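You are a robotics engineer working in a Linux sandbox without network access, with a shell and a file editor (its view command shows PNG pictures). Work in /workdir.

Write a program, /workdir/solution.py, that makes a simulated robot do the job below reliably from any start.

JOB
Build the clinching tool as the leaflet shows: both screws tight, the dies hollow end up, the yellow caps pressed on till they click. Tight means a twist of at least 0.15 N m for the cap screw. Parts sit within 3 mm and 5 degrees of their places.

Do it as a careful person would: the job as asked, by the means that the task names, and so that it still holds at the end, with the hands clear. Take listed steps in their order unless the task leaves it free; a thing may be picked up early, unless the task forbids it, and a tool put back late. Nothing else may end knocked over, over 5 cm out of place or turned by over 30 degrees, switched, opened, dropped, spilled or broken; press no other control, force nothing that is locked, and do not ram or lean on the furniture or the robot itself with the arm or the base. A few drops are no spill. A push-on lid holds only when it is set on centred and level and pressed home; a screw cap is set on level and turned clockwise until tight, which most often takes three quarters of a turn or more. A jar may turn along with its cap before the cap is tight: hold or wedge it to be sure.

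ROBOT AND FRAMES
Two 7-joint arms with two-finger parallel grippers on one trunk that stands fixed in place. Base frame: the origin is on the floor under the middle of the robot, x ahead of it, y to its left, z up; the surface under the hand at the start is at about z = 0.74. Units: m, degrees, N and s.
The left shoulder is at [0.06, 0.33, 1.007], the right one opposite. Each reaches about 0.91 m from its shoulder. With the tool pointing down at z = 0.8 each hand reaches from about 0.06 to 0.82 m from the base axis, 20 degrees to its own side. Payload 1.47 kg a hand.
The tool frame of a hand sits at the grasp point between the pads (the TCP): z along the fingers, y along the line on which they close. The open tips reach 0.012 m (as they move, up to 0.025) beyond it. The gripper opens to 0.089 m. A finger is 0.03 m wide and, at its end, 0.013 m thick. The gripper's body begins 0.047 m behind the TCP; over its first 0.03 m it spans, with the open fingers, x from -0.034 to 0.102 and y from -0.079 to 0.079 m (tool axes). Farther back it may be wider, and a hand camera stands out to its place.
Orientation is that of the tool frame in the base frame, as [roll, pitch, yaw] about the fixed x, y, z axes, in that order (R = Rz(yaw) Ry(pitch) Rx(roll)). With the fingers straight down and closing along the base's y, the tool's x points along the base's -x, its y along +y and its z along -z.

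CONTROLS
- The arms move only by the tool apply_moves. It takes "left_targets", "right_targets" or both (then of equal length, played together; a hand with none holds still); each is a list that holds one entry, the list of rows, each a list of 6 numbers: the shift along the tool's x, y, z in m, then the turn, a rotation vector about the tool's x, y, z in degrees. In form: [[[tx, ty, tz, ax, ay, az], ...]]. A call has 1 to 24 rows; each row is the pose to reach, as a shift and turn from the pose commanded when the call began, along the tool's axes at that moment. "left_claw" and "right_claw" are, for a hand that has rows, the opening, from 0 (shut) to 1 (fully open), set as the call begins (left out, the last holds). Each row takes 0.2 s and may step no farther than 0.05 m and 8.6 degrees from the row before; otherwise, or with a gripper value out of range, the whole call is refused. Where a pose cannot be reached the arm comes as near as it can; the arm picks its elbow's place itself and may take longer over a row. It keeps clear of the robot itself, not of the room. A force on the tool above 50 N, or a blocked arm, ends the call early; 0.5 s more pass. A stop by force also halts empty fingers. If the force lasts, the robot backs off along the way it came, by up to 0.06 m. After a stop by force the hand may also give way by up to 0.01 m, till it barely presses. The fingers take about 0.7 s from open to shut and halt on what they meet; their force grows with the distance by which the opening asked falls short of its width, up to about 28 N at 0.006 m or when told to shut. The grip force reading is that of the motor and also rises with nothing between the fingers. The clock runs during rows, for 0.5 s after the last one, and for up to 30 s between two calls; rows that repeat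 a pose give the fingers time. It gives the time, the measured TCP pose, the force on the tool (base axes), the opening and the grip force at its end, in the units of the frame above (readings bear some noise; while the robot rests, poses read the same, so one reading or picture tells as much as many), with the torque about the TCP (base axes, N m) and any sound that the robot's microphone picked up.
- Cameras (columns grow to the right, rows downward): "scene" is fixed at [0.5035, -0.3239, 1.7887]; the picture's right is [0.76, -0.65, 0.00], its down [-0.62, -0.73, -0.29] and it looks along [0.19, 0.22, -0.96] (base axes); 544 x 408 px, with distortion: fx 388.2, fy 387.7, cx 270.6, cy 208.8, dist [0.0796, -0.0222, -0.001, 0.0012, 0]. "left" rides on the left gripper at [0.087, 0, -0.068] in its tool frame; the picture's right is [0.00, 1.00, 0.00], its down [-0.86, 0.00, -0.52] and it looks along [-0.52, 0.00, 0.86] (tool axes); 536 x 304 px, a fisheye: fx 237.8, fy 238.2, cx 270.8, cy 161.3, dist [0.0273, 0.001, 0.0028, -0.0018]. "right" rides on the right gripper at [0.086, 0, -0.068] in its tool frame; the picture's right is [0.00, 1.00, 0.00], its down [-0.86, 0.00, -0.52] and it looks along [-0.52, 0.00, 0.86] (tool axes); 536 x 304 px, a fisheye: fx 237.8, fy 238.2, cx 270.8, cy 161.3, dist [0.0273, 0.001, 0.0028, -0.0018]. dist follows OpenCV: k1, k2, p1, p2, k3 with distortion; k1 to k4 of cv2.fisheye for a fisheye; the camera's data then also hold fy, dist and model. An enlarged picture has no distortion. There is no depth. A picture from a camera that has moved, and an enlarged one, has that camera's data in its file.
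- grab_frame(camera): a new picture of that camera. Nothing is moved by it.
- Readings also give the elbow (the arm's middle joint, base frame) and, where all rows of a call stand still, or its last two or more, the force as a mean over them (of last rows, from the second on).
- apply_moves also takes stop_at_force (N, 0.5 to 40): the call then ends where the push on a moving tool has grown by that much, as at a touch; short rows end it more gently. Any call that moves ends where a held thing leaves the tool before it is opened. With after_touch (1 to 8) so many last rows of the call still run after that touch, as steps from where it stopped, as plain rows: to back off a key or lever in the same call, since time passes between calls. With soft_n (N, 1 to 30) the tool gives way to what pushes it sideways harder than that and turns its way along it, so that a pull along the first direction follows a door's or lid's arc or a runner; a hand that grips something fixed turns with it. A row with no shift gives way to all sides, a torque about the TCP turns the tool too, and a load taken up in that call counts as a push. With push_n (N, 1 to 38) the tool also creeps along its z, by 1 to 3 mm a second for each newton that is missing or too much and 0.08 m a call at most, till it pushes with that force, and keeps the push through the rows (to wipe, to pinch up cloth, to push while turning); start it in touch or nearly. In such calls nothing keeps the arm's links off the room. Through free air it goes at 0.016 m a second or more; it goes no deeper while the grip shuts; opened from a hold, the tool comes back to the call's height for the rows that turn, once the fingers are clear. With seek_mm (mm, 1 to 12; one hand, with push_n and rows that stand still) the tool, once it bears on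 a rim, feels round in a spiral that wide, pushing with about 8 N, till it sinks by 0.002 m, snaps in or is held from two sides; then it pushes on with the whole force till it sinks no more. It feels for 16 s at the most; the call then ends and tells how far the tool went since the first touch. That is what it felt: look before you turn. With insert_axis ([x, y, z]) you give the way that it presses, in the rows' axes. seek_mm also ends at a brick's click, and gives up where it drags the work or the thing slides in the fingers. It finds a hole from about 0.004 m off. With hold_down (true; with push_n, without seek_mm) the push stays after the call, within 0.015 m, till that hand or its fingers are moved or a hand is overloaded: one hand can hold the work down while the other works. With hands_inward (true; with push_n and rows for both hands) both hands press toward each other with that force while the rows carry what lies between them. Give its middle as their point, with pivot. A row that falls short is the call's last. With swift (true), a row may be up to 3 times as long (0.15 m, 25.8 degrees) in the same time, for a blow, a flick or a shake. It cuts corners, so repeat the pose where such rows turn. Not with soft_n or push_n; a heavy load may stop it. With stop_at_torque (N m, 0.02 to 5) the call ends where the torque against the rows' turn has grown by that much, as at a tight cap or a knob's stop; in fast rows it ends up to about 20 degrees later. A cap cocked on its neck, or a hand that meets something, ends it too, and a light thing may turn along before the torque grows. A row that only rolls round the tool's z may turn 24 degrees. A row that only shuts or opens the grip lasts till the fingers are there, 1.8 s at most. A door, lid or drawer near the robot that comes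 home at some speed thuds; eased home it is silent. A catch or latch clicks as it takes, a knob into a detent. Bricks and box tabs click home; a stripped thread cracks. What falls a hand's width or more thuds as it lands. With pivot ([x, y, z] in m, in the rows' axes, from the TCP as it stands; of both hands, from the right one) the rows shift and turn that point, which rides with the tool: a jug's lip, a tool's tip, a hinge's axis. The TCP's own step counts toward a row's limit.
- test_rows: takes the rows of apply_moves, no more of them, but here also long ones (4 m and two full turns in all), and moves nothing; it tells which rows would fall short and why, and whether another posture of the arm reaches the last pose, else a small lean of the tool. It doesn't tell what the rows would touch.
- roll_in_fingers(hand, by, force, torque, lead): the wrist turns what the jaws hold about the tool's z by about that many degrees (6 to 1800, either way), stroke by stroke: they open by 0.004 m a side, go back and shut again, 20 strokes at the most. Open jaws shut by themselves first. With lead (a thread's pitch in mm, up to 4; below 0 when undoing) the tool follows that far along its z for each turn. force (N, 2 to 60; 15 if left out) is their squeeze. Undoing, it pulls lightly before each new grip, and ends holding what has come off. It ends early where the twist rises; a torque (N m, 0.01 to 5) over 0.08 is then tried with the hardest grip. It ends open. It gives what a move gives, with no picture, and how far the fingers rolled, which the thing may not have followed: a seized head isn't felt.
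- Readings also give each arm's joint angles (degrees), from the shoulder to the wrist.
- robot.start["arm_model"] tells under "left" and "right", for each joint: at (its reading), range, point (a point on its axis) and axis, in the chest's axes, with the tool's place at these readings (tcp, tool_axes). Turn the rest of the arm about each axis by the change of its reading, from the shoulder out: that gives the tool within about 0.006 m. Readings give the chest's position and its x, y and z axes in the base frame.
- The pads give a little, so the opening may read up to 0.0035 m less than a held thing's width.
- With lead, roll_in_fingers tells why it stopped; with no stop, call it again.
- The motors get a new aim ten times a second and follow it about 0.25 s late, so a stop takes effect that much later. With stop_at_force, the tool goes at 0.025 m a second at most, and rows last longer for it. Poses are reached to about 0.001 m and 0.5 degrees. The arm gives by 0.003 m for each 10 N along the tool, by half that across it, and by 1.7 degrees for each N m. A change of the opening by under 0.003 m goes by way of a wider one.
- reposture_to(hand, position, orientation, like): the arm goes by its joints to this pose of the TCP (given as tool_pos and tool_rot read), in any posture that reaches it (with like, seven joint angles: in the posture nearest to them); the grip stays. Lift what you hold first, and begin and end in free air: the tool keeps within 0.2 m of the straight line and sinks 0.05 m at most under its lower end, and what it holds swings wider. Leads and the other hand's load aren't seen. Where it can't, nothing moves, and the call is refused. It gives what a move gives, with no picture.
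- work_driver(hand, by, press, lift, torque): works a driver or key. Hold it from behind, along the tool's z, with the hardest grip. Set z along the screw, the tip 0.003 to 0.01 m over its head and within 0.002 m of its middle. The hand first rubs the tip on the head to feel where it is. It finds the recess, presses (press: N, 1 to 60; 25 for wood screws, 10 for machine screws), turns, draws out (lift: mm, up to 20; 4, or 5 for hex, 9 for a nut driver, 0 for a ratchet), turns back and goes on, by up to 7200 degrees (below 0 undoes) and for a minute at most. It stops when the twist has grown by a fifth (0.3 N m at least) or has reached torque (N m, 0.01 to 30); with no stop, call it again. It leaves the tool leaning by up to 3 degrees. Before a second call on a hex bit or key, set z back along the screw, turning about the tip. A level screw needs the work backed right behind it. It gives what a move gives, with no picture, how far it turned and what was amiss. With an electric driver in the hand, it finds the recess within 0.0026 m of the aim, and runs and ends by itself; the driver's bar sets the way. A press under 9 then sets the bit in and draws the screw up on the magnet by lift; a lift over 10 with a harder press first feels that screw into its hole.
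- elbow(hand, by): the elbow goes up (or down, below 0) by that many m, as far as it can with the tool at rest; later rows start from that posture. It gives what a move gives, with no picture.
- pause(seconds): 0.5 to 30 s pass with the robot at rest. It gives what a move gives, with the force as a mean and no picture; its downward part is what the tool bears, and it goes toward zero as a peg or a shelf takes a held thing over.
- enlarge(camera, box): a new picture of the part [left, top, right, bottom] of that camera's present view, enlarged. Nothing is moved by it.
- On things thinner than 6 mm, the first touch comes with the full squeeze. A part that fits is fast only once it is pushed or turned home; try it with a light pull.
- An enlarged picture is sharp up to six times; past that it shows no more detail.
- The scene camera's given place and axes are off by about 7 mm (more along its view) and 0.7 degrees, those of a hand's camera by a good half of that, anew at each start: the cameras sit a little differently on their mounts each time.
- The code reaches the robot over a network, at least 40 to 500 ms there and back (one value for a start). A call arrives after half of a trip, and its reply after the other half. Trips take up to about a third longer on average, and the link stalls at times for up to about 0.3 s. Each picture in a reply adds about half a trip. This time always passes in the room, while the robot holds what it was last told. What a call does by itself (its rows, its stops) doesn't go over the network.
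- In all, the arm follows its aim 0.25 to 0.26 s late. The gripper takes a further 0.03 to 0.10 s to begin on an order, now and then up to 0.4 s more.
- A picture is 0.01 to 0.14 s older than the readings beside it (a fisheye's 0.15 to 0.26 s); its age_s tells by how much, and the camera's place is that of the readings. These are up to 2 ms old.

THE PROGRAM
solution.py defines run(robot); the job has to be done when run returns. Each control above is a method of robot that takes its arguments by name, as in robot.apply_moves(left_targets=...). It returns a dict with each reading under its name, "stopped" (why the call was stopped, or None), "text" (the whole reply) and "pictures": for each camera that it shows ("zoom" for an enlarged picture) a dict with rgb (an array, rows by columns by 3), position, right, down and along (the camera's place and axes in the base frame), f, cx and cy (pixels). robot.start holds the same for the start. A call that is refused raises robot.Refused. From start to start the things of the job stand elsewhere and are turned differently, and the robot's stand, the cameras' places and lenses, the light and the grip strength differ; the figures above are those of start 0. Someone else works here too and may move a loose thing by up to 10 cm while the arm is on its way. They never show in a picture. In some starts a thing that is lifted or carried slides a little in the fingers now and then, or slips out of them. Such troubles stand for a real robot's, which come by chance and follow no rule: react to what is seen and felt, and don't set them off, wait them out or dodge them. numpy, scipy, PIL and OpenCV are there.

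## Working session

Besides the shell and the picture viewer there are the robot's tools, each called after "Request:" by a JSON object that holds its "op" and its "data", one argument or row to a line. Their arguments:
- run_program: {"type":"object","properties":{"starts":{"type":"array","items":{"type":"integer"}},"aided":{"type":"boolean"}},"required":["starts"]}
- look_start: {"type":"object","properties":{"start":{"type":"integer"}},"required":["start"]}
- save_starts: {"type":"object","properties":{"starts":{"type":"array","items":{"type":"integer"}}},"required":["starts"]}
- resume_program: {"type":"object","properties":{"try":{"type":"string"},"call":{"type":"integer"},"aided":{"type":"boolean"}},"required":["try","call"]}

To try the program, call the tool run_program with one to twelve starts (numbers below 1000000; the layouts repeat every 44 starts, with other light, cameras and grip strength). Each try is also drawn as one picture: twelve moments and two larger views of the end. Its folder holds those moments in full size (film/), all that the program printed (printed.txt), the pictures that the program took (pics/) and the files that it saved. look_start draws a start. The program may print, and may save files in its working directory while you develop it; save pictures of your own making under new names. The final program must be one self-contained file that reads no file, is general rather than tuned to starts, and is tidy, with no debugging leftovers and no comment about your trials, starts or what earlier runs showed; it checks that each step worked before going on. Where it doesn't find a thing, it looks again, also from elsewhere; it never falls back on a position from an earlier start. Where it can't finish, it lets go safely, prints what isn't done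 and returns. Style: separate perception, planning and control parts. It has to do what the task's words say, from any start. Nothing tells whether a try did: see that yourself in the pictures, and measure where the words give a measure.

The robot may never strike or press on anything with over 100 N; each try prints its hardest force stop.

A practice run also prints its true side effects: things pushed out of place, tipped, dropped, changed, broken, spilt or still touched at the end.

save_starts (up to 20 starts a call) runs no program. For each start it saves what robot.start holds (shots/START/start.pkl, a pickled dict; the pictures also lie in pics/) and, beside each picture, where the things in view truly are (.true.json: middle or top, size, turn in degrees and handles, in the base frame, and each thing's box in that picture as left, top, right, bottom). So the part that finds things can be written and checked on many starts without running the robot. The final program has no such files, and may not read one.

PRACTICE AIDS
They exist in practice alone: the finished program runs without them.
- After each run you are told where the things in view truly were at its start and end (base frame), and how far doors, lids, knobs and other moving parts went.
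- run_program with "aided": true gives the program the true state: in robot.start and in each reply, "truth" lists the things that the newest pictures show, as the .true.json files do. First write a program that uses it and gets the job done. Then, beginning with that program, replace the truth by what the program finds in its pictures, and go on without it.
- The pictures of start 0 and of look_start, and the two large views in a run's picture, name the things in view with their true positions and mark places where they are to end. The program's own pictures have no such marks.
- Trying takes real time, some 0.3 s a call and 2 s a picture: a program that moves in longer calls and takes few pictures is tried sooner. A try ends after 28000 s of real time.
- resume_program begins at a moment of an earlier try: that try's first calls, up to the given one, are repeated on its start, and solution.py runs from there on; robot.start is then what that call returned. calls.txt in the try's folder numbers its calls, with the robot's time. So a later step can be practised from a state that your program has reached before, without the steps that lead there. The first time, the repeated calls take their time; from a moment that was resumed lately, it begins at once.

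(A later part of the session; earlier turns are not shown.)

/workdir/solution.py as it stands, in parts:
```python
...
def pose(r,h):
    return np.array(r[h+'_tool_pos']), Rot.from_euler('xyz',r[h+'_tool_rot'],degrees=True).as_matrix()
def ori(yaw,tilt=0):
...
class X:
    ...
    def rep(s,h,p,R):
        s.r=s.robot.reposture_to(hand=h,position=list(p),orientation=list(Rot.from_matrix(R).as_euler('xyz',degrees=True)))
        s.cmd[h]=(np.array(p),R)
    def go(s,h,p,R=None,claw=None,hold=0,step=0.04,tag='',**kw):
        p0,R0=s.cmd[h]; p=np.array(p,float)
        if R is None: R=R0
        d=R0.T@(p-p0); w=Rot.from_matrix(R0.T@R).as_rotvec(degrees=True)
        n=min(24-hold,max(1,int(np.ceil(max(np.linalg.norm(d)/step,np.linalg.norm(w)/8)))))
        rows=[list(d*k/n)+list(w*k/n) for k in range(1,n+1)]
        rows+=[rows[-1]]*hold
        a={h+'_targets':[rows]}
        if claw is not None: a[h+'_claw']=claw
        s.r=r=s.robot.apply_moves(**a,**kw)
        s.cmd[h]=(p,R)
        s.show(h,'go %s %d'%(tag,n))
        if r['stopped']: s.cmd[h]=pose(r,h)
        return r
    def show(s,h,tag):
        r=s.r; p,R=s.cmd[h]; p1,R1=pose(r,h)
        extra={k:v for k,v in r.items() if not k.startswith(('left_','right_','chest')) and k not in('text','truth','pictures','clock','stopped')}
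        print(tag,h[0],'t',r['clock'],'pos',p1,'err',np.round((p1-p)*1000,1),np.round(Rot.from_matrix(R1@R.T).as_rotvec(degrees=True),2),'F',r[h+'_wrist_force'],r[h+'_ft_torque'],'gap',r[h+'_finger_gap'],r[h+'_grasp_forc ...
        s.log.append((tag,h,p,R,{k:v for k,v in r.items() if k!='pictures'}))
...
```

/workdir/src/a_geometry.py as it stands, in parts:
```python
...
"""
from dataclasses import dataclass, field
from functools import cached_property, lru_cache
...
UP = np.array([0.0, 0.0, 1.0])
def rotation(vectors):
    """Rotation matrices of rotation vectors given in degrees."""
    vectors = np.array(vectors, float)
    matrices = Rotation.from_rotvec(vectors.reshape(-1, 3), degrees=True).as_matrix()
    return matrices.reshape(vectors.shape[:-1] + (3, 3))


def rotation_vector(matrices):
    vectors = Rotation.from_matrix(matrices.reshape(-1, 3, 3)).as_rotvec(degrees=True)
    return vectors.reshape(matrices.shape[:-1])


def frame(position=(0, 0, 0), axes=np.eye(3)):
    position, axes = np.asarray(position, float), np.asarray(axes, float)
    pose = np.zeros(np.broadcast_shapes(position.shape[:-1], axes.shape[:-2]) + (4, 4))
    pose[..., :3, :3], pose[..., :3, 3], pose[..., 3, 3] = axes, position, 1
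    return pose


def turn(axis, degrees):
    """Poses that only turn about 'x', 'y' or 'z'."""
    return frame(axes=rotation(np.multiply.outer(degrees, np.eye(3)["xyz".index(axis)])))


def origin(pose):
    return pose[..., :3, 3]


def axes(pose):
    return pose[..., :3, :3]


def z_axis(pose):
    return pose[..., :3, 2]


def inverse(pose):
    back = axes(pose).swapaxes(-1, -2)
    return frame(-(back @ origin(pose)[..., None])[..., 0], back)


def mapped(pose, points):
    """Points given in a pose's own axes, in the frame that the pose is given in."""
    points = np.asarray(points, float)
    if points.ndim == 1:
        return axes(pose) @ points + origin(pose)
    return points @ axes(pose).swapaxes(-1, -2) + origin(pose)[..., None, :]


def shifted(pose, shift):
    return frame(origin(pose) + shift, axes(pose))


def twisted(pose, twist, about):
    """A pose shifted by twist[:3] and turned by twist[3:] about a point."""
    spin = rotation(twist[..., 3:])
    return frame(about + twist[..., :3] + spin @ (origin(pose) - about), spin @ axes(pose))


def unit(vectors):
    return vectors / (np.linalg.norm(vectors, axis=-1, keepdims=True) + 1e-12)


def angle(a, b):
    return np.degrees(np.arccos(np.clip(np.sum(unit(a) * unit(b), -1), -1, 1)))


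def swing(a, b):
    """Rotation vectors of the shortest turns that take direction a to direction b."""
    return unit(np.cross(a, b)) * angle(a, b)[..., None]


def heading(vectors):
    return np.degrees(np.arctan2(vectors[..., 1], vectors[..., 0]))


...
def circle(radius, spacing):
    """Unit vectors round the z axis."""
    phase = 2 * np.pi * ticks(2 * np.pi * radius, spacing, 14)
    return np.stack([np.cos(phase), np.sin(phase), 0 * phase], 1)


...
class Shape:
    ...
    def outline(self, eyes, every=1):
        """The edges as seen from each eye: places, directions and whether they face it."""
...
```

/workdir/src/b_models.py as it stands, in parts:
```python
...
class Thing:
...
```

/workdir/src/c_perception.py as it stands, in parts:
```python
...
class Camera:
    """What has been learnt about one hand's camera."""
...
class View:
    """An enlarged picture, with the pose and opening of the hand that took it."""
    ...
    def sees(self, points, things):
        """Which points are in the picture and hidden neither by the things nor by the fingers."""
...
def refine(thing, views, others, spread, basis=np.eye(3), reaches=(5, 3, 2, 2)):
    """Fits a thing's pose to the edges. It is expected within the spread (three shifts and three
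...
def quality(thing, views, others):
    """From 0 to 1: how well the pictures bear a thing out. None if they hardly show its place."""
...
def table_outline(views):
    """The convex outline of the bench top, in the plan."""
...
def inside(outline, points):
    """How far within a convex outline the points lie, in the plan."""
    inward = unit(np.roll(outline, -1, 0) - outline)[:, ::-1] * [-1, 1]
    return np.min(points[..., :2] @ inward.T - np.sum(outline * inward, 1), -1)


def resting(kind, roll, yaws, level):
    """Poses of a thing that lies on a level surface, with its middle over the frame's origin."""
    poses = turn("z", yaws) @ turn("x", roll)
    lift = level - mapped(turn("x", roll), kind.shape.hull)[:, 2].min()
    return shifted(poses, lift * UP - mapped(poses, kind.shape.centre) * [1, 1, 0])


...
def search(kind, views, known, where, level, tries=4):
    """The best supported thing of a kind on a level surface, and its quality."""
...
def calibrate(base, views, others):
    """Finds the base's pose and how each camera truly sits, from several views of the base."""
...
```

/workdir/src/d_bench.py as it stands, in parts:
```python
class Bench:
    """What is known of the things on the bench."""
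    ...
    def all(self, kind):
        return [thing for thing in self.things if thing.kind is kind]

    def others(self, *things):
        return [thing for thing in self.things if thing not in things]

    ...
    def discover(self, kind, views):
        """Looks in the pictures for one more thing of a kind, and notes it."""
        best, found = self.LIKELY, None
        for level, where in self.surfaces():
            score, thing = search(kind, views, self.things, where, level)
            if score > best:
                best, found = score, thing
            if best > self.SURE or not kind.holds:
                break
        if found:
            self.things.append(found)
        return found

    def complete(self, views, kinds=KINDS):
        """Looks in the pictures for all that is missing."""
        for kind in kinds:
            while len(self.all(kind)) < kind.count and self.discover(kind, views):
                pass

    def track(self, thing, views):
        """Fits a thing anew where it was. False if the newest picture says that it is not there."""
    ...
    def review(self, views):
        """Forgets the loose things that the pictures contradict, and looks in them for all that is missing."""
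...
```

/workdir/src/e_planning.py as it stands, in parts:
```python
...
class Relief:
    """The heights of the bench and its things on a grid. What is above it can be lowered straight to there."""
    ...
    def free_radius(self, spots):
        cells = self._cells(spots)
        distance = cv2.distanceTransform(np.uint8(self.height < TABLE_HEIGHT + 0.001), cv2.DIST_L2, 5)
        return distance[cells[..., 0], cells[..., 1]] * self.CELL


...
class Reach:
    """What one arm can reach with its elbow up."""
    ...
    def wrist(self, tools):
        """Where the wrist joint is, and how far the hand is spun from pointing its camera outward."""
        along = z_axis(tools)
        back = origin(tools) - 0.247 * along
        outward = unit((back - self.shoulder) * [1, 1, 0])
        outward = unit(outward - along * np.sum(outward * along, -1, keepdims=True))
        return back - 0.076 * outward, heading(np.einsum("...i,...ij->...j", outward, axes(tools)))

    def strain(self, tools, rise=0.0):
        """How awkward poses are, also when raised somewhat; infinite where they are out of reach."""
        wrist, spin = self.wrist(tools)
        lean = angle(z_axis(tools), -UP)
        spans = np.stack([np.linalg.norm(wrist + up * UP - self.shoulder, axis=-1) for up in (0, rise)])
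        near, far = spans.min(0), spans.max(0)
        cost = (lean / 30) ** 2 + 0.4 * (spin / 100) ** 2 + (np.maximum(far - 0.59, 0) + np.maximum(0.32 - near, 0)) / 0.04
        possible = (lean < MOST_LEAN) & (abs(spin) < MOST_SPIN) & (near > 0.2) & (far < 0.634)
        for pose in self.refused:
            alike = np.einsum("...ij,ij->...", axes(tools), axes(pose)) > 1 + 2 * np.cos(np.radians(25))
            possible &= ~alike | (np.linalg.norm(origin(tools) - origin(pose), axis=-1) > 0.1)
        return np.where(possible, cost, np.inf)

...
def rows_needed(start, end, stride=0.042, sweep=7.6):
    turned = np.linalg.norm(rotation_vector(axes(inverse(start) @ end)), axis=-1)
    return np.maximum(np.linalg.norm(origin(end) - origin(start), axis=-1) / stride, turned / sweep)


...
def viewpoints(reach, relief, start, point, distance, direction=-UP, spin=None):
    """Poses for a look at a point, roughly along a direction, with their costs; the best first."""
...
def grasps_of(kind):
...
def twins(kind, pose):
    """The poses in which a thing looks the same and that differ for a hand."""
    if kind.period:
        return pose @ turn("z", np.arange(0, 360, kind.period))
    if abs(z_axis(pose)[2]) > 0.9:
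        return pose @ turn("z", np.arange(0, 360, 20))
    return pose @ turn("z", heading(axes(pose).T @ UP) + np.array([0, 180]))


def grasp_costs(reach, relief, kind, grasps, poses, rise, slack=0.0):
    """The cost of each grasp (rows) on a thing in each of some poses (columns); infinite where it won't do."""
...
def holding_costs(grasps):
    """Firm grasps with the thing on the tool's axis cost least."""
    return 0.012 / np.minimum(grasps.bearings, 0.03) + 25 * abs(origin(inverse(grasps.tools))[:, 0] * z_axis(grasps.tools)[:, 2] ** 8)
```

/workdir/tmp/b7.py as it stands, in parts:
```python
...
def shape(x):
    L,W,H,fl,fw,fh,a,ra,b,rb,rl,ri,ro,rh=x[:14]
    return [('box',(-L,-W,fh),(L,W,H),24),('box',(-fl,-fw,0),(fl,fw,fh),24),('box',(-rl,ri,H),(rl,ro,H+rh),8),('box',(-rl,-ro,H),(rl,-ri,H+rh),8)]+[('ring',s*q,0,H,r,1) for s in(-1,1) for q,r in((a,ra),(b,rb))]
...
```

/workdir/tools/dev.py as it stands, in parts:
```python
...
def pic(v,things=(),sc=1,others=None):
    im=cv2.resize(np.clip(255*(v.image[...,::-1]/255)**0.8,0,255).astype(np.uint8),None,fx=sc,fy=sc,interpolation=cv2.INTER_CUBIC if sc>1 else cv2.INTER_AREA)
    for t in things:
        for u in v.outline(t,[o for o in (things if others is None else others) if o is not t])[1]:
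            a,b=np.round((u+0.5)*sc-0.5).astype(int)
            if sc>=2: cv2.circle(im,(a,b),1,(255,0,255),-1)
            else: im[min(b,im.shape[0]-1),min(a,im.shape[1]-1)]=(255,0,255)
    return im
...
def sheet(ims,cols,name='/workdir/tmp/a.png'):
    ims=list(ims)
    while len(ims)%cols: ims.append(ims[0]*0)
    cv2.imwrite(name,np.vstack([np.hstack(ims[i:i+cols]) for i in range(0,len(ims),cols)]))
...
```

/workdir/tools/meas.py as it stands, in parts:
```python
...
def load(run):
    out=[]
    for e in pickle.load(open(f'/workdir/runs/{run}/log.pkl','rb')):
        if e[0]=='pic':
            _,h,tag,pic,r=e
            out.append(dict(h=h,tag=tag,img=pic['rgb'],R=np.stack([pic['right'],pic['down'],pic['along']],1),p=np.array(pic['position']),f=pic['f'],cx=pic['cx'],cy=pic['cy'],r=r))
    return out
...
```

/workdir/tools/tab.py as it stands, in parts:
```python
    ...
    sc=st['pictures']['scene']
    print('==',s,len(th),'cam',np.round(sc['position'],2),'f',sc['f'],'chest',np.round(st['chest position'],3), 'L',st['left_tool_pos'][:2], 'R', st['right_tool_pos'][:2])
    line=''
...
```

```bash
cd /workdir; sed -i 's/return pose @ turn("z", np.arange(0, 360, 20))/return pose @ turn("z", np.arange(0, 360, 30))/' src/e_planning.py
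cat >> src/e_planning.py <<'E'
def tilt(pose):
    return angle(z_axis(pose), UP)


def staging_poses(reaches, relief, outline, thing):
    """Poses on free spots of the bench in which a thing may be set down."""
    x, y = np.meshgrid(np.arange(0.25, 0.9, 0.02), np.arange(-0.7, 0.7, 0.02))
    spots = np.c_[x.ravel(), y.ravel(), np.zeros(x.size)]
    room = np.minimum(relief.free_radius(spots), inside(outline, spots) - 0.02) - thing.kind.shape.radius
    spots, room = spots[room > 0.015], room[room > 0.015]
    if not len(spots):
        return
    distances = np.stack([np.linalg.norm((spots - reach.shoulder)[:, :2], axis=1) for reach in reaches])
    stretch = (np.maximum(abs(distances - 0.5) - 0.08, 0) / 0.07) ** 2
    crowding = 40 * np.maximum(0.1 - room, 0)
    errand = 2 * np.linalg.norm((spots - thing.centre)[:, :2], axis=1)
    for index in sorted({np.argmin(crowding + stretch.sum(0)), np.argmin(crowding + errand + stretch.min(0))}):
        for roll in thing.kind.stages:
            yaws = np.arange(0, 360 if roll else thing.kind.period or 1, 45)
            yield from shifted(resting(thing.kind, roll, yaws, TABLE_HEIGHT), spots[index])


@dataclass
class Move:
    """A pick and a place by one arm."""
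    cost: float
    arm: int = 0
    grasp: Grasps = None
    pick: np.ndarray = None     # the tool's pose
    goal: np.ndarray = None     # the thing's pose at the end
    seated: bool = False        # the goal is its seat, not a stop on the way


def plan_move(reaches, bench, thing, seat=None, slack=0.0):
    """The next move that takes a thing toward a seat or, without one, out of the way."""
    kind, grasps, relief = thing.kind, grasps_of(thing.kind), Relief(bench.others(thing))

    def end(pose, slack=0.0):
        poses = twins(kind, pose)
        costs = np.stack([grasp_costs(reach, relief, kind, grasps, poses, 0.06, slack) for reach in reaches])
        return costs.min(2), poses[costs.argmin(2)]

    def cheapest(first, last, seated):
        costs = first[0] + last[0] + holding_costs(grasps)
        best = np.unravel_index(costs.argmin(), costs.shape)
        grasp = grasps[best[1]]
        return Move(costs[best], best[0], grasp, first[1][best] @ grasp.tools, last[1][best], seated)

    here, there = end(thing.pose), None if seat is None else end(seat, slack)
    moves = [cheapest(here, there, True) if there else Move(np.inf)]
    if moves[0].cost > 6 and np.isfinite(here[0]).any():
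        for pose in staging_poses(reaches, relief, bench.outline, thing):
            stage = end(pose)
            onward = cheapest(stage, there, True).cost if there else tilt(pose) / 30
            if tilt(pose) < tilt(thing.pose) - 20:
                onward = min(onward, 30 + tilt(pose))
            moves.append(cheapest(here, stage, False))
            moves[-1].cost += onward + 3
    return min(moves, key=lambda move: move.cost)


def plan_setting_down(reach, bench, thing, grasp):
    """Poses in which a thing that is held can be set down, the best first."""
    relief = Relief(bench.others(thing))
    poses = [twin for pose in staging_poses([reach], relief, bench.outline, thing) for twin in twins(thing.kind, pose)]
    costs = grasp_costs(reach, relief, thing.kind, grasp, np.reshape(poses, (-1, 4, 4)), 0.06)[0]
    return [poses[i] for i in np.argsort(costs) if np.isfinite(costs[i])]


STROKE_STEP = 20


def stroke_costs(reach, relief, grasps, head, least=4):
    """The key's poses round a screw head, clockwise, and the costs (grasp, first pose, length) of strokes."""
    poses = frame(head) @ turn("z", -np.arange(0, 360, STROKE_STEP))
    single = grasp_costs(reach, relief, KEY, grasps, poses, 0.03)
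    worst = np.maximum.accumulate(np.stack([np.roll(single, -k, 1) for k in range(13)], -1), -1)
    worst[..., :least] = np.inf
    return poses, worst - 0.15 * np.arange(13)


def plan_key(reaches, bench, key, heads):
    """The arm and the grip on the key's handle with which it can be turned in each of the heads."""
    grasps, relief = grasps_of(KEY), Relief(bench.others(key))
    grasps, poses = grasps[grasps.widths == KEY.holds[0].width], twins(KEY, key.pose)
    costs = np.stack([grasp_costs(reach, relief, KEY, grasps, poses, 0.07) + holding_costs(grasps)[:, None]
                      + sum(stroke_costs(reach, relief, grasps, head)[1].min((1, 2)) for head in heads)[:, None]
                      for reach in reaches])
    arm, grasp, twin = np.unravel_index(costs.argmin(), costs.shape)
    return Move(costs.min(), arm, grasps[grasp], poses[twin] @ grasps.tools[grasp], poses[twin], True)


def aligned(thing, goal):
    """The goal, for a round thing spun so that it takes the least turning to get there."""
    if thing.kind.period:
        return goal
    return frame(origin(goal), rotation(swing(z_axis(thing.pose), z_axis(goal))) @ axes(thing.pose))


E
cat > src/f_arm.py <<'E'
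# ======================================================================================
# Control
# ======================================================================================

class Trouble(Exception):
    """Something did not work out. The step may be tried again."""


class Arm:
    """One arm. Every move is given from the measured pose, so that errors don't add up."""

    def __init__(self, robot, side, readings):
        self.robot, self.side, self.readings = robot, side, readings
        self.outward = 1 if side == "left" else -1
        self.reach = Reach(np.add(readings["chest position"], readings["arm_model"][side]["point"][0]))
        self.camera, self.lens = Camera(), readings["pictures"][side]
        self.eye = frame(CAMERA_PLACE, axes(self.tool).T @ np.stack([self.lens[k] for k in ("right", "down", "along")], 1))
        self.load = None            # the thing held
        self.grip = None            # its pose in the tool's axes
        self.grasp = None
        self.sounds = ""

    @property
    def tool(self):
        turned = Rotation.from_euler("xyz", self.readings[self.side + "_tool_rot"], degrees=True)
        return frame(self.readings[self.side + "_tool_pos"], turned.as_matrix())

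    @property
    def gap(self):
        return self.readings[self.side + "_finger_gap"]

    @property
    def force(self):
        return np.array(self.readings.get(self.side + "_mean force", self.readings[self.side + "_wrist_force"]))

    @property
    def torque(self):
        return np.array(self.readings[self.side + "_ft_torque"])

    def _act(self, control, **arguments):
        """Runs a control that moves the arm. Returns why it was stopped, if it was."""
        try:
            reply = getattr(self.robot, control)(**arguments)
        except self.robot.Refused as refusal:
            raise Trouble(f"the robot refused a move ({refusal})") from None
        self.readings.clear()
        self.readings.update(reply)
        self.sounds += str(reply.get("heard", ""))
        if self.load:
            self.load.pose = self.tool @ self.grip
            if "left the tool" in (reply["stopped"] or "") or self.gap < self.grasp.widths - 0.0055:
                name, self.load = self.load.kind.name, None
                raise Trouble(f"the {name} has slipped out of the fingers")
        return reply["stopped"]

    def _play(self, rows, gap=None, **options):
        if gap is not None:
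            options[self.side + "_claw"] = float(min(gap / FULL_GAP, 1))
        return self._act("apply_moves", **{self.side + "_targets": [np.round(rows, 6).tolist()]}, **options)

    @staticmethod
    def _rows(start, poses):
        steps = inverse(start) @ np.array(poses)
        return np.c_[origin(steps), rotation_vector(axes(steps))]

    def follow(self, poses, stride=0.048, sweep=8.4, rest=0, **options):
        """Goes through poses in straight lines, then rests for some rows. Returns why it was stopped, if it was."""
        path = [self.tool]
        for pose in poses:
            count = max(1, int(np.ceil(rows_needed(path[-1], pose, stride, sweep))))
            rows = np.outer(np.arange(1, count + 1) / count, self._rows(path[-1], [pose]))
            path += list(path[-1] @ frame(rows[:, :3], rotation(rows[:, 3:])))
        path += path[-1:] * rest
        for first in range(0, len(path) - 1, 21):
            stopped = self._play(self._rows(path[first], path[first + 1:first + 22]), **options)
            if stopped:
                return stopped
        return None

    def go(self, *poses, **options):
        """Goes through free air."""
        stopped = self.follow(poses, **options)
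        if stopped:
            raise Trouble(f"the {self.side} arm was stopped ({stopped})")
        if rows_needed(self.tool, poses[-1], 0.009, 2.5) > 1:
            self.reach.refused.append(poses[-1])
            raise Trouble(f"the {self.side} arm fell short")

    def flight(self, relief, target, start=None):
        start = self.tool if start is None else start
        if self.load:
            return self.reach.flight(relief, start, target, self.grasp.widths, mapped(self.grip, self.load.kind.shape.cloud))
        return self.reach.flight(relief, start, target, FULL_GAP)

    def fly(self, relief, target, **options):
        """Goes up, across and down, with a pause in each corner."""
        path = self.flight(relief, target)
        self.go(path[0], *path[:-1], *path[-2:], rest=2, **options)

    def trim(self, target, tolerance=0.0005):
        """Takes out what friction in the joints leaves of the way."""
        for _ in range(5):
            if rows_needed(self.tool, target, tolerance, 0.5) < 1:
                break
            self.go(target, stride=0.01, rest=1)

    def touch(self, target, force, stride=0.002):
        """Goes slowly toward a pose until something pushes back. True if something did."""
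        return bool(self.follow([target], stride, rest=2, stop_at_force=force))

    def feel(self, force):
        """Presses straight down and feels round for the hole that the load bears beside."""
        self._play(np.zeros((3, 6)), push_n=force, seek_mm=3, insert_axis=(-self.tool[2, :3]).tolist())

    def ease(self):
        """Gives way to the force on the tool."""
        self.follow([shifted(self.tool, self.force * [0.00015, 0.00015, 0.0003])], rest=2)

    def roll(self, degrees, lead=0.0, **options):
        """Turns the tool about its own z, and advances it like a screw."""
        count = int(np.ceil(abs(degrees) / 23))
        return self._play(np.outer(np.arange(1, count + 1) / count, [0, 0, lead * degrees / 360, 0, 0, degrees]), **options)

    def set_gap(self, gap):
        self._play(np.zeros((3, 6)), gap)

    def shortfall(self, poses):
        """The first of some poses, taken in turn, that the arm would not get to; None if it gets to all."""
        poses = np.array(poses)
        poses = poses[np.unique(np.linspace(0, len(poses) - 1, 24).round().astype(int))]
        try:
            reply = self.robot.test_rows(**{self.side + "_targets": [self._rows(self.tool, poses).tolist()]})
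        except self.robot.Refused:
            return poses[-1]
        row = re.search(r"\d+", str(reply.get(self.side + " hand would fall short", "")))
        return poses[int(row.group()) - 1] if row else None

    def reposture(self, tool):
        """Goes by its joints to a pose high over the bench, and there has its elbow up and its wrist unwound."""
        azimuth = heading(origin(tool) - self.reach.shoulder)
        self._act("reposture_to", hand=self.side, position=origin(tool).tolist(),
                  orientation=Rotation.from_matrix(axes(tool)).as_euler("xyz", degrees=True).tolist(),
                  like=[float(-self.outward * azimuth), -15, 0, 115, 0, 80, 0])

    def raise_elbow(self):
        aside = unit(np.cross(UP, origin(self.tool) - self.reach.shoulder))
        if abs((self.readings[self.side + "_elbow"] - self.reach.shoulder) @ aside) > 0.07:
            self._act("elbow", hand=self.side, by=0.2)

    def look(self, points=None, margin=10):
        """An enlarged picture of what is round some points, or of nearly all that the camera sees."""
        size, middle = np.array(self.lens["rgb"].shape[1::-1]), np.array([self.lens["cx"], self.lens["cy"]])
        half = np.array([200, size[1] / 2])
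        if points is not None:
            seen = mapped(inverse(self.tool @ self.eye), points)
            pixels = middle + unit(seen[:, :2]) * self.lens["f"] * np.radians(angle(seen, UP))[:, None]
            middle = (pixels.min(0) + pixels.max(0)) / 2
            half = np.minimum(half, max(np.ptp(pixels, axis=0).max() / 2 + margin, 45))
        middle = np.clip(middle, half, size - half)
        reply = self.robot.enlarge(camera=self.side, box=np.r_[middle - half, middle + half].round().astype(int).tolist())
        return View(reply["pictures"]["zoom"], self.camera, self.tool, self.gap)


E
sed -i 's/^from dataclasses import dataclass, field/import re\nfrom dataclasses import dataclass, field/' src/a_geometry.py
cat >> src/d_bench.py <<'E'
def fit_in_hand(thing, view, others):
    """Finds where a held thing sits in the fingers, between which it may have slid or turned."""
    basis, results = axes(view.tool), []
    down = unit(basis @ (basis.T @ -UP * [1, 0, 1]))
    spread = [0.002, 0.0003, 0.003, 0.5, 3, 3 if thing.kind.period else 0.5]
    for slide, pitch in [(0, 0), (0.003, 0), (-0.003, 0), (0.006, 0), (0.01, 0), (0.015, 0), (0, 5), (0, -5), (0, 12), (0, -12)]:
        twist = np.r_[slide * down, pitch * basis[:, 1]]
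        seen = Thing(thing.kind, twisted(thing.pose, twist, mapped(view.tool, 0.015 * UP)))
        refine(seen, [view], others, spread, basis, reaches=(10, 6, 3, 2))
        results.append(((quality(seen, [view], others) or 0) - 0.04 * bool(results), seen.pose))
    score, pose = max(results, key=lambda result: result[0])
    if score > 0.25:
        thing.pose = pose
    return score


E
cat > src/g_job.py <<'E'
def ring(point, radius):
    return point + radius * circle(radius, 1)


class Eyes:
    """Moves the empty hands about to look at the bench."""

    def __init__(self, arms):
        self.arms, self.bench, self.base = arms, None, None
        self.active = None

    @staticmethod
    def pose_of(arm, x, y, z, yaw, lean):
        return frame((x, arm.outward * y, z)) @ turn("z", arm.outward * yaw) @ turn("x", 180) @ turn("y", lean)

    def park(self, arm):
        home = self.pose_of(arm, 0.38, 0.55, 1.1, 34, 5)
        if rows_needed(arm.tool, home) > 1:
            arm.fly(Relief(self.bench.things if self.bench else []), home, gap=FULL_GAP)
            arm.reposture(home)

    def use(self, arm):
        """Takes the other arm out of this one's way."""
        for other in self.arms:
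            if other is not arm:
                self.park(other)
        self.active = arm
        arm.raise_elbow()

    def view(self, points, distance, direction=-UP, arms=None, spin=None):
        """A list with a picture of some points, or an empty one if no camera can get there."""
        relief, point = Relief(self.bench.things), (points.min(0) + points.max(0)) / 2
        for _ in range(5):
            options = [(cost + (arm is not self.active), arm, tool) for arm in arms or self.arms
                       for cost, tool in viewpoints(arm.reach, relief, arm.tool, point, distance, direction, spin)[:1]]
            if not options:
                break
            _, arm, tool = min(options, key=lambda option: option[0])
            self.use(arm)
            if arm.shortfall(arm.flight(relief, tool)) is None:
                arm.fly(relief, tool, gap=FULL_GAP)
                return [arm.look(points)]
            arm.reach.refused.append(tool)
        return []

    def views_round(self, points, distance, count=2, first=90):
        """Pictures of some points from several sides."""
        sides = first + np.arange(count) * 360 / count
        return [view for side in sides for view in self.view(points, distance, mapped(turn("z", side), [0.42, 0, -1]))]

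    def sweep(self, xs, ys, arms=None):
        """Overlapping pictures from above."""
        views = []
        for column, y in enumerate(ys):
            for x in xs[::-1 if column % 2 else 1]:
                views += self.view(ring(np.array([x, y, TABLE_HEIGHT]), 0.215), 0.44, arms=arms)
        return views

    def find_base(self):
        """The first look, from high up: the bench, the leaflet and the base."""
        for arm in self.arms:
            arm.go(shifted(arm.tool, max(1.11 - arm.tool[2, 3], 0) * UP), gap=FULL_GAP)
        for arm in self.arms:
            arm.reposture(self.pose_of(arm, 0.42, 0.42, 1.14, 14, 10))
        views = []
        for stance in (0.48, 0.17, 1.16, -20, 40), (0.5, 0.3, 1.18, -35, 30), (0.46, 0.2, 1.2, -10, 15):
            for arm in self.arms:
                arm.go(self.pose_of(arm, *stance), rest=2)
                views.append(arm.look())
            self.bench = Bench(table_outline(views))
            leaflet = self.bench.discover(LEAFLET, views)
            self.base = self.bench.discover(BASE, views)
            if leaflet and self.base:
                return views
        raise Trouble("the base and the leaflet were not found")

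    def take_stock(self):
        """Finds everything, and learns on the base how the cameras sit."""
        overview = self.find_base()
        x, y, _ = self.base.centre
        close, survey = [], []
        for arm in self.arms:
            for spin, slant in (-100, 0.4), (-30, 0), (30, 0.4), (100, 0):
                direction = slant * unit((self.base.centre - arm.reach.shoulder) * [1, 1, 0]) - UP
                close += self.view(self.base.hull, 0.28, direction, [arm], spin)
            survey += self.sweep([x - 0.07, x + 0.17], y + 0.06 + arm.outward * np.array([0.09, 0.27, 0.45]), [arm])
        if any(sum(view.camera is arm.camera for view in close) < 2 for arm in self.arms):
            raise Trouble("the base could not be seen well enough")
        calibrate(self.base, close, [])
        self.bench.track(self.bench.all(LEAFLET)[0], overview)
        self.bench.complete(close + survey)
        calibrate(self.base, close, self.bench.others(self.base))

    def search_for(self, kind, near=None):
        """A loose thing of a kind: one that is known, else one found near a point, else one found anywhere."""
        low, high = self.bench.outline.min(0), self.bench.outline.max(0)
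        searches = [] if near is None else [
            lambda: self.views_round(ring(near, 0.16), 0.33), lambda: self.views_round(ring(near, 0.25), 0.4, 3, 0)]
        searches += [lambda shift=shift: self.sweep(np.arange(low[0] + 0.12 + shift, min(high[0], 0.95), 0.22),
                                                    np.arange(low[1] + 0.12 + shift, high[1], 0.2)) for shift in (0, 0.08)]
        for take_views in searches:
            if sum(thing.kind is kind for thing in self.bench.things) == kind.count:
                break
            self.bench.review(take_views())
        return [thing for thing in self.bench.all(kind) if thing.loose]


E
cat > src/h_run.py <<'E'
def run(robot):
    pass
E
cat > tools/tail.py <<'E'


# ---- development tail ----
import pickle as _pickle, traceback as _tb, time as _time
class _Rec:
    def __init__(s, robot):
        s._r=robot; s.start=robot.start; s.Refused=robot.Refused; s.log=[]; s.clock=0
    def __getattr__(s,name):
        f=getattr(s._r,name)
        def call(**kw):
            try: r=f(**kw)
            except s.Refused as e:
                s.log.append((name,kw,str(e))); raise
            q={k:v for k,v in r.items() if k!='pictures'}
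            s.clock=r.get('clock',s.clock)
            if r.get('pictures'): q['pictures']={c:{k:v for k,v in p.items() if k!='rgb'} for c,p in r['pictures'].items()}
            s.log.append((name,kw,q))
            return r
        return call
_run=run
def run(robot):
    global REC
    REC=_Rec(robot)
    try: (_dev if '_dev' in globals() else _run)(REC)
    except Exception: _tb.print_exc(file=__import__('sys').stdout)
    finally: _pickle.dump((robot.start,REC.log),open('rec.pkl','wb'))
E
cat > tools/build.sh <<'E'
#!/bin/sh
# build.sh [extra dev file]
cat /workdir/src/*.py /workdir/tools/tail.py $1 > /workdir/solution.py
python3 -m py_compile /workdir/solution.py && echo built
E
chmod +x tools/build.sh
cat > tmp/dev1.py <<'E'
def _dev(robot):
    readings=dict(robot.start); arms=[Arm(robot,s,readings) for s in('left','right')]
    eyes=Eyes(arms)
    Bench.complete=lambda *a,**k:None
    eyes.take_stock()
    print('t',robot.clock,origin(eyes.base.pose).round(4),[len(a.reach.refused) for a in arms])
    # close views of the fixtures
    b=eyes.base.centre*[1,1,0]
    for p,r in (((-0.03,-0.382,0.8),0.08),((0.1,-0.29,0.75),0.1),((0.1,0.31,0.75),0.14)):
        eyes.views_round(ring(b+p,r),0.25,3,0)
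    for a in arms: eyes.park(a)
    out=[]
    for a in arms[:1]:
        for x,y in (0.24,0.25),(0.28,0.33),(0.33,0.3),(0.26,0.18),(0.27,0.07),(0.26,0.5):
            line=''
            for lean in(-45,-30,-15,0,15,30):
                T=frame((x,y,0.77))@turn('z',heading(np.array([x-0.06,y-0.33])))@turn('x',180)@turn('y',lean)
                path=a.flight(Relief([]),T)
                q=robot.test_rows(left_targets=[a._rows(a.tool,path[-24:]).tolist()])
                line+=' %d:%.2f%s'%(lean,np.linalg.norm(a.reach.wrist(T)[0]-a.reach.shoulder),'X' if 'left hand would fall short' in q else '')
            print(x,y,line)
E
tools/build.sh tmp/dev1.py
```

```text
built
```

Request:
{"op": "run_program", "data": {
  "starts": [0,1,13,7]
}}

```text
start 0: the program ran to its end; ended at 170 s after 147 calls; force stops 0; side effects: none; picture: runs/016_start0/film.png
truly, at the start (base frame, m): die block middle [0.709, 0.284, 0.749], turned -107.0 degrees; clinch die middle [0.575, 0.173, 0.755], turned -177.0 degrees; guide pillar middle [0.598, 0.07, 0.792], turned 39.0 degrees; die spring middle [0.598, -0.274, 0.762], turned 130.0 degrees; clinch die middle [0.603, -0.035, 0.755], turned -15.0 degrees; guide pillar middle [0.6, 0.272, 0.792], turned 131.0 degrees; die spring middle [0.592, -0.166, 0.762], turned -144.0 degrees; punch plate middle [0.847, -0.218, 0.77], turned 67.0 degrees; cap screw middle [0.889, 0.193, 0.756], turned -172.0 degrees; stop cap middle [0.637, -0.33, 0.75], turned -5.0 degrees; cap screw middle [0.765, 0.029, 0.756], turned -69.0 degrees; stop cap middle [0.588, -0.502, 0.75], turned 59.0 degrees; t-handle hex key middle [0.69, -0.532, 0.811], turned -90.0 degrees
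truly, at the end (base frame, m): die block middle [0.709, 0.284, 0.749], turned -107.0 degrees; clinch die middle [0.575, 0.173, 0.755], turned -177.0 degrees; guide pillar middle [0.598, 0.07, 0.792], turned 39.0 degrees; die spring middle [0.598, -0.274, 0.762], turned 130.0 degrees; clinch die middle [0.603, -0.035, 0.755], turned -15.0 degrees; guide pillar middle [0.6, 0.272, 0.792], turned 131.0 degrees; die spring middle [0.592, -0.166, 0.762], turned -144.0 degrees; punch plate middle [0.847, -0.218, 0.77], turned 67.0 degrees; cap screw middle [0.889, 0.193, 0.756], turned -172.0 degrees; stop cap middle [0.637, -0.33, 0.75], turned -5.0 degrees; cap screw middle [0.765, 0.029, 0.756], turned -69.0 degrees; stop cap middle [0.588, -0.502, 0.75], turned 59.0 degrees; t-handle hex key middle [0.69, -0.532, 0.811], turned -90.0 degrees
t 106.7 [ 0.72   -0.1497  0.7391] [0, 0]
0.24 0.25  -45:0.32 -30:0.26 -15:0.19 0:0.12 15:0.06X 30:0.06X
0.28 0.33  -45:0.34 -30:0.28 -15:0.21 0:0.14 15:0.08X 30:0.07X
0.33 0.3  -45:0.39 -30:0.33 -15:0.26 0:0.20 15:0.14 30:0.10
0.26 0.18  -45:0.37 -30:0.31 -15:0.24 0:0.17 15:0.11 30:0.09X
0.27 0.07  -45:0.46 -30:0.39 -15:0.33 0:0.26 15:0.20 30:0.16
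0.26 0.5  -45:0.38 -30:0.32 -15:0.25 0:0.19 15:0.13 30:0.10X

start 1: the program ran to its end; ended at 206 s after 150 calls; force stops 0; side effects: none; picture: runs/016_start1/film.png
truly, at the start (base frame, m): die block middle [0.391, 0.36, 0.749], turned -110.0 degrees; clinch die middle [0.37, 0.567, 0.755], turned -67.0 degrees; guide pillar middle [0.66, 0.236, 0.792], turned -176.0 degrees; die spring middle [0.6, 0.101, 0.762], turned 161.0 degrees; clinch die middle [0.692, 0.339, 0.755], turned 44.0 degrees; guide pillar middle [0.345, 0.157, 0.792], turned 43.0 degrees; die spring middle [0.5, -0.223, 0.762], turned 141.0 degrees; punch plate middle [0.455, -0.042, 0.776], turned -58.0 degrees; cap screw middle [0.6, 0.404, 0.755], turned -58.0 degrees; stop cap middle [0.344, 0.049, 0.75], turned -41.0 degrees; cap screw middle [0.503, 0.362, 0.756], turned -83.0 degrees; stop cap middle [0.337, -0.031, 0.75], turned 90.0 degrees; t-handle hex key middle [0.44, -0.282, 0.811], turned -90.0 degrees
truly, at the end (base frame, m): die block middle [0.391, 0.36, 0.749], turned -110.0 degrees; clinch die middle [0.37, 0.567, 0.755], turned -67.0 degrees; guide pillar middle [0.66, 0.236, 0.792], turned -176.0 degrees; die spring middle [0.6, 0.101, 0.762], turned 161.0 degrees; clinch die middle [0.692, 0.339, 0.755], turned 44.0 degrees; guide pillar middle [0.345, 0.157, 0.792], turned 43.0 degrees; die spring middle [0.5, -0.223, 0.762], turned 141.0 degrees; punch plate middle [0.455, -0.042, 0.776], turned -58.0 degrees; cap screw middle [0.6, 0.404, 0.755], turned -58.0 degrees; stop cap middle [0.344, 0.049, 0.75], turned -41.0 degrees; cap screw middle [0.503, 0.362, 0.756], turned -83.0 degrees; stop cap middle [0.337, -0.031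, 0.75], turned 90.0 degrees; t-handle hex key middle [0.44, -0.282, 0.811], turned -90.0 degrees
t 122.8 [0.4697 0.1    0.7397] [0, 0]
0.24 0.25  -45:0.32 -30:0.26 -15:0.19 0:0.12 15:0.06X 30:0.06X
0.28 0.33  -45:0.34 -30:0.28 -15:0.21 0:0.14 15:0.08X 30:0.07X
0.33 0.3  -45:0.39 -30:0.33 -15:0.26 0:0.20 15:0.14 30:0.10
0.26 0.18  -45:0.37 -30:0.31 -15:0.24 0:0.17 15:0.11 30:0.09X
0.27 0.07  -45:0.46 -30:0.39 -15:0.33 0:0.26 15:0.20 30:0.16
0.26 0.5  -45:0.38 -30:0.32 -15:0.25 0:0.19 15:0.13 30:0.10

start 13: the program ran to its end; ended at 176 s after 152 calls; force stops 0; side effects: none; picture: runs/016_start13/film.png
truly, at the start (base frame, m): die block middle [0.656, 0.365, 0.749], turned 179.0 degrees; clinch die middle [0.323, 0.293, 0.755], turned 49.0 degrees; guide pillar middle [0.382, 0.335, 0.792], turned -113.0 degrees; die spring middle [0.299, -0.272, 0.762], turned 83.0 degrees; clinch die middle [0.517, 0.118, 0.755], turned -86.0 degrees; guide pillar middle [0.384, 0.455, 0.792], turned 2.0 degrees; die spring middle [0.309, 0.058, 0.762], turned -4.0 degrees; punch plate middle [0.593, -0.169, 0.766], turned 110.0 degrees; cap screw middle [0.502, 0.103, 0.745], turned -94.0 degrees; stop cap middle [0.289, -0.042, 0.75], turned 72.0 degrees; cap screw middle [0.344, 0.096, 0.745], turned -57.0 degrees; stop cap middle [0.501, 0.034, 0.75], turned 135.0 degrees; t-handle hex key middle [0.39, -0.332, 0.811], turned -90.0 degrees; leaflet middle [0.801, -0.036, 0.873], turned -88.0 degrees
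truly, at the end (base frame, m): die block middle [0.656, 0.365, 0.749], turned 179.0 degrees; clinch die middle [0.323, 0.293, 0.755], turned 49.0 degrees; guide pillar middle [0.382, 0.335, 0.792], turned -113.0 degrees; die spring middle [0.299, -0.272, 0.762], turned 83.0 degrees; clinch die middle [0.517, 0.118, 0.755], turned -86.0 degrees; guide pillar middle [0.384, 0.455, 0.792], turned 2.0 degrees; die spring middle [0.309, 0.058, 0.762], turned -4.0 degrees; punch plate middle [0.593, -0.169, 0.766], turned 110.0 degrees; cap screw middle [0.502, 0.103, 0.745], turned -94.0 degrees; stop cap middle [0.289, -0.042, 0.75], turned 72.0 degrees; cap screw middle [0.344, 0.096, 0.745], turned -57.0 degrees; stop cap middle [0.501, 0.034, 0.75], turned 135.0 degrees; t-handle hex key middle [0.39, -0.332, 0.811], turned -90.0 degrees
t 107.6 [0.42   0.0497 0.7398] [0, 0]
0.24 0.25  -45:0.32 -30:0.26 -15:0.19 0:0.12 15:0.06X 30:0.06X
0.28 0.33  -45:0.34 -30:0.28 -15:0.21 0:0.14 15:0.08X 30:0.07X
0.33 0.3  -45:0.39 -30:0.33 -15:0.26 0:0.20 15:0.14 30:0.10
0.26 0.18  -45:0.37 -30:0.31 -15:0.24 0:0.17 15:0.11 30:0.09X
0.27 0.07  -45:0.46 -30:0.39 -15:0.33 0:0.26 15:0.20 30:0.16
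0.26 0.5  -45:0.38 -30:0.32 -15:0.25 0:0.19 15:0.13 30:0.10X

start 7: the program ran to its end; ended at 179 s after 150 calls; force stops 0; side effects: none; picture: runs/016_start7/film.png
truly, at the start (base frame, m): die block middle [0.442, 0.455, 0.749], turned -39.0 degrees; clinch die middle [0.351, 0.531, 0.755], turned -65.0 degrees; guide pillar middle [0.343, 0.392, 0.792], turned -145.0 degrees; die spring middle [0.452, -0.076, 0.762], turned -34.0 degrees; clinch die middle [0.603, 0.23, 0.755], turned 113.0 degrees; guide pillar middle [0.492, 0.347, 0.792], turned 147.0 degrees; die spring middle [0.368, -0.06, 0.762], turned 86.0 degrees; punch plate middle [0.624, -0.265, 0.766], turned -114.0 degrees; cap screw middle [0.618, 0.356, 0.756], turned -135.0 degrees; stop cap middle [0.487, -0.235, 0.75], turned -126.0 degrees; cap screw middle [0.565, 0.174, 0.756], turned 65.0 degrees; stop cap middle [0.337, -0.11, 0.75], turned -164.0 degrees; t-handle hex key middle [0.44, -0.282, 0.811], turned -90.0 degrees
truly, at the end (base frame, m): die block middle [0.442, 0.455, 0.749], turned -39.0 degrees; clinch die middle [0.351, 0.531, 0.755], turned -65.0 degrees; guide pillar middle [0.343, 0.392, 0.792], turned -145.0 degrees; die spring middle [0.452, -0.076, 0.762], turned -34.0 degrees; clinch die middle [0.603, 0.23, 0.755], turned 113.0 degrees; guide pillar middle [0.492, 0.347, 0.792], turned 147.0 degrees; die spring middle [0.368, -0.06, 0.762], turned 86.0 degrees; punch plate middle [0.624, -0.265, 0.766], turned -114.0 degrees; cap screw middle [0.618, 0.356, 0.756], turned -135.0 degrees; stop cap middle [0.487, -0.235, 0.75], turned -126.0 degrees; cap screw middle [0.565, 0.174, 0.756], turned 65.0 degrees; stop cap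 middle [0.337, -0.11, 0.75], turned -164.0 degrees; t-handle hex key middle [0.44, -0.282, 0.811], turned -90.0 degrees
t 108.6 [0.4697 0.1002 0.7389] [0, 0]
0.24 0.25  -45:0.32 -30:0.26 -15:0.19 0:0.12 15:0.06X 30:0.06X
0.28 0.33  -45:0.34 -30:0.28 -15:0.21 0:0.14 15:0.08X 30:0.07X
0.33 0.3  -45:0.39 -30:0.33 -15:0.26 0:0.20 15:0.14 30:0.10
0.26 0.18  -45:0.37 -30:0.31 -15:0.24 0:0.17 15:0.11 30:0.09X
0.27 0.07  -45:0.46 -30:0.39 -15:0.33 0:0.26 15:0.20 30:0.16
0.26 0.5  -45:0.38 -30:0.32 -15:0.25 0:0.19 15:0.13 30:0.10
```

```bash
cd /workdir; sed -i 's/np.maximum(0.32 - near, 0)) \/ 0.04/np.maximum(0.2 - near, 0)) \/ 0.04/; s/(near > 0.2) & (far/(near > 0.115) \& (far/' src/e_planning.py
cat >> tools/dev.py <<'E'
class Refused(Exception): pass
def load(run):
    d=glob.glob(f'/workdir/runs/{run}*')[0] if not glob.glob(f'/workdir/runs/{run}') else f'/workdir/runs/{run}'
    start,log=pickle.load(open(d+'/rec.pkl','rb'))
    files=sorted(glob.glob(d+'/pics/*_zoom.png')); k=0
    for n,kw,r in log:
        if isinstance(r,dict) and 'zoom' in r.get('pictures',{}):
            r['pictures']['zoom']['rgb']=cv2.imread(files[k])[...,::-1]; k+=1
    return start,log
def views(run):
    """all views of a run, with fresh cameras"""
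    start,log=load(run); cams={h:S.Camera() for h in('left','right')}; last=start; out=[]
    for i,(n,kw,r) in enumerate(log):
        if n=='enlarge':
            h=kw['camera']; v=S.View(r['pictures']['zoom'],cams[h],tool(last,h),last[h+'_finger_gap']); v.h=h; v.call=i+1; v.clock=last['clock']; v.truth=r.get('truth'); out.append(v)
        elif isinstance(r,dict) and 'left_tool_pos' in r: last=r
    return out
def stock(run):
    """overview + calibration as the program does"""
    V=views(run); b=S.Bench(S.table_outline(V[:2])); b.discover(S.LEAFLET,V[:2]); base=b.discover(S.BASE,V[:2])
    S.calibrate(base,V[2:6]+V[12:16],[]); return V,b,base
class Replay:
    def __init__(s,run,upto=None):
        s.start,s.log=load(run); s.i=0; s.Refused=Refused; s.upto=upto or len(s.log)
    def __getattr__(s,name):
        def call(**kw):
            if s.i>=s.upto: raise KeyboardInterrupt('end')
            n,k,r=s.log[s.i]; s.i+=1
            if n!=name: raise KeyboardInterrupt(f'diverged at {s.i}: {n} vs {name}')
            if isinstance(r,str): raise Refused(r)
            return r
        return call
E
cat > tmp/t1.py <<'E'
exec(open('/workdir/tools/dev.py').read())
V,b,base=stock('016_start1'); print(len(V),[(v.h[0],round(v.focal)) for v in V])
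sheet([cv2.resize(pic(v,[base]),(300,300),interpolation=cv2.INTER_AREA) for v in V[:24]],6)
st,log=load('016_start1')
print([k for k in log[8][2]],[ (n,list(r)) for n,k,r in log if n=='enlarge'][0])
for n,k,r in log:
    if n in('elbow','reposture_to'): h=k['hand']; print(n,r['clock'],r[h+'_joint angles'],r[h+'_elbow'])
print([ (r['clock'],r['left_joint angles'][2],r['right_joint angles'][2]) for n,k,r in log if n=='apply_moves'][::3])
E
python3 tmp/t1.py
```

```text
31 [('l', 199), ('r', 199), ('l', 414), ('l', 399), ('l', 407), ('l', 395), ('l', 423), ('l', 429), ('l', 425), ('l', 423), ('l', 425), ('l', 427), ('r', 406), ('r', 394), ('r', 408), ('r', 401), ('r', 427), ('r', 422), ('r', 427), ('r', 429), ('r', 420), ('r', 423), ('r', 665), ('r', 660), ('r', 652), ('r', 517), ('r', 537), ('r', 522), ('r', 372), ('l', 366), ('l', 364)]
['stopped', 'text', 'clock', 'left_tool_pos', 'left_tool_rot', 'left_wrist_force', 'left_mean force', 'left_ft_torque', 'left_finger_gap', 'left_grasp_force', 'left_joint angles', 'left_elbow', 'right_tool_pos', 'right_tool_rot', 'right_wrist_force', 'right_mean force', 'right_ft_torque', 'right_finger_gap', 'right_grasp_force', 'right_joint angles', 'right_elbow', "right joints allow a turn about the tool's z of", 'chest position', 'chest axes'] ('enlarge', ['stopped', 'text', '0.84 times; it has an f, cx and cy of its own', 'pictures'])
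reposture_to 6.6 [-12.8, -27.6, -1.0, 117.3, -0.3, 80.2, 0.4] [-0.0277, 0.3098, 1.2905]
reposture_to 10.4 [-13.5, -27.5, -0.4, 117.2, -0.3, 80.2, 0.5] [-0.0245, -0.3107, 1.2892]
reposture_to 24.5 [-32.7, -21.4, -1.5, 117.6, -0.4, 78.8, 0.1] [0.0107, -0.2992, 1.2991]
elbow 40.9 [6.9, -18.0, 33.1, 143.9, -14.8, 36.8, 61.9] [0.0076, 0.3049, 1.3013]
elbow 66.0 [-22.2, -40.4, -12.6, 140.1, -12.9, 56.2, 10.7] [-0.0848, 0.2833, 1.2633]
reposture_to 74.6 [-33.0, -21.2, -1.1, 117.4, -0.7, 78.9, 0.1] [0.0083, 0.2991, 1.2988]
elbow 98.8 [17.6, 35.4, 28.2, 76.0, -0.5, 76.4, -103.9] [0.2507, -0.2434, 1.2209]
elbow 115.9 [17.7, -47.7, 10.7, 144.2, 12.0, 59.4, -10.2] [-0.115, -0.3751, 1.2406]
reposture_to 178.7 [-34.3, -21.4, -0.2, 117.6, 0.1, 78.7, -0.6] [0.0124, -0.2959, 1.3002]
reposture_to 194.5 [-34.3, -21.3, -0.1, 117.6, 0.0, 78.8, -0.5] [0.011, 0.2985, 1.2979]
[(1.3, -36.3, -8.0), (15.7, 12.1, 12.4), (34.1, -2.7, -1.5), (49.1, 16.2, -1.6), (60.6, -11.4, -1.6), (73.3, -15.1, -1.6), (87.7, -1.5, 52.1), (102.0, -1.4, 27.0), (114.1, -1.4, 16.7), (129.6, -1.5, -10.1), (139.2, -1.5, 11.0), (150.7, -1.5, 1.5), (165.8, -1.5, -17.5), (176.7, -1.5, -39.8), (193.2, -10.8, -0.3)]
```

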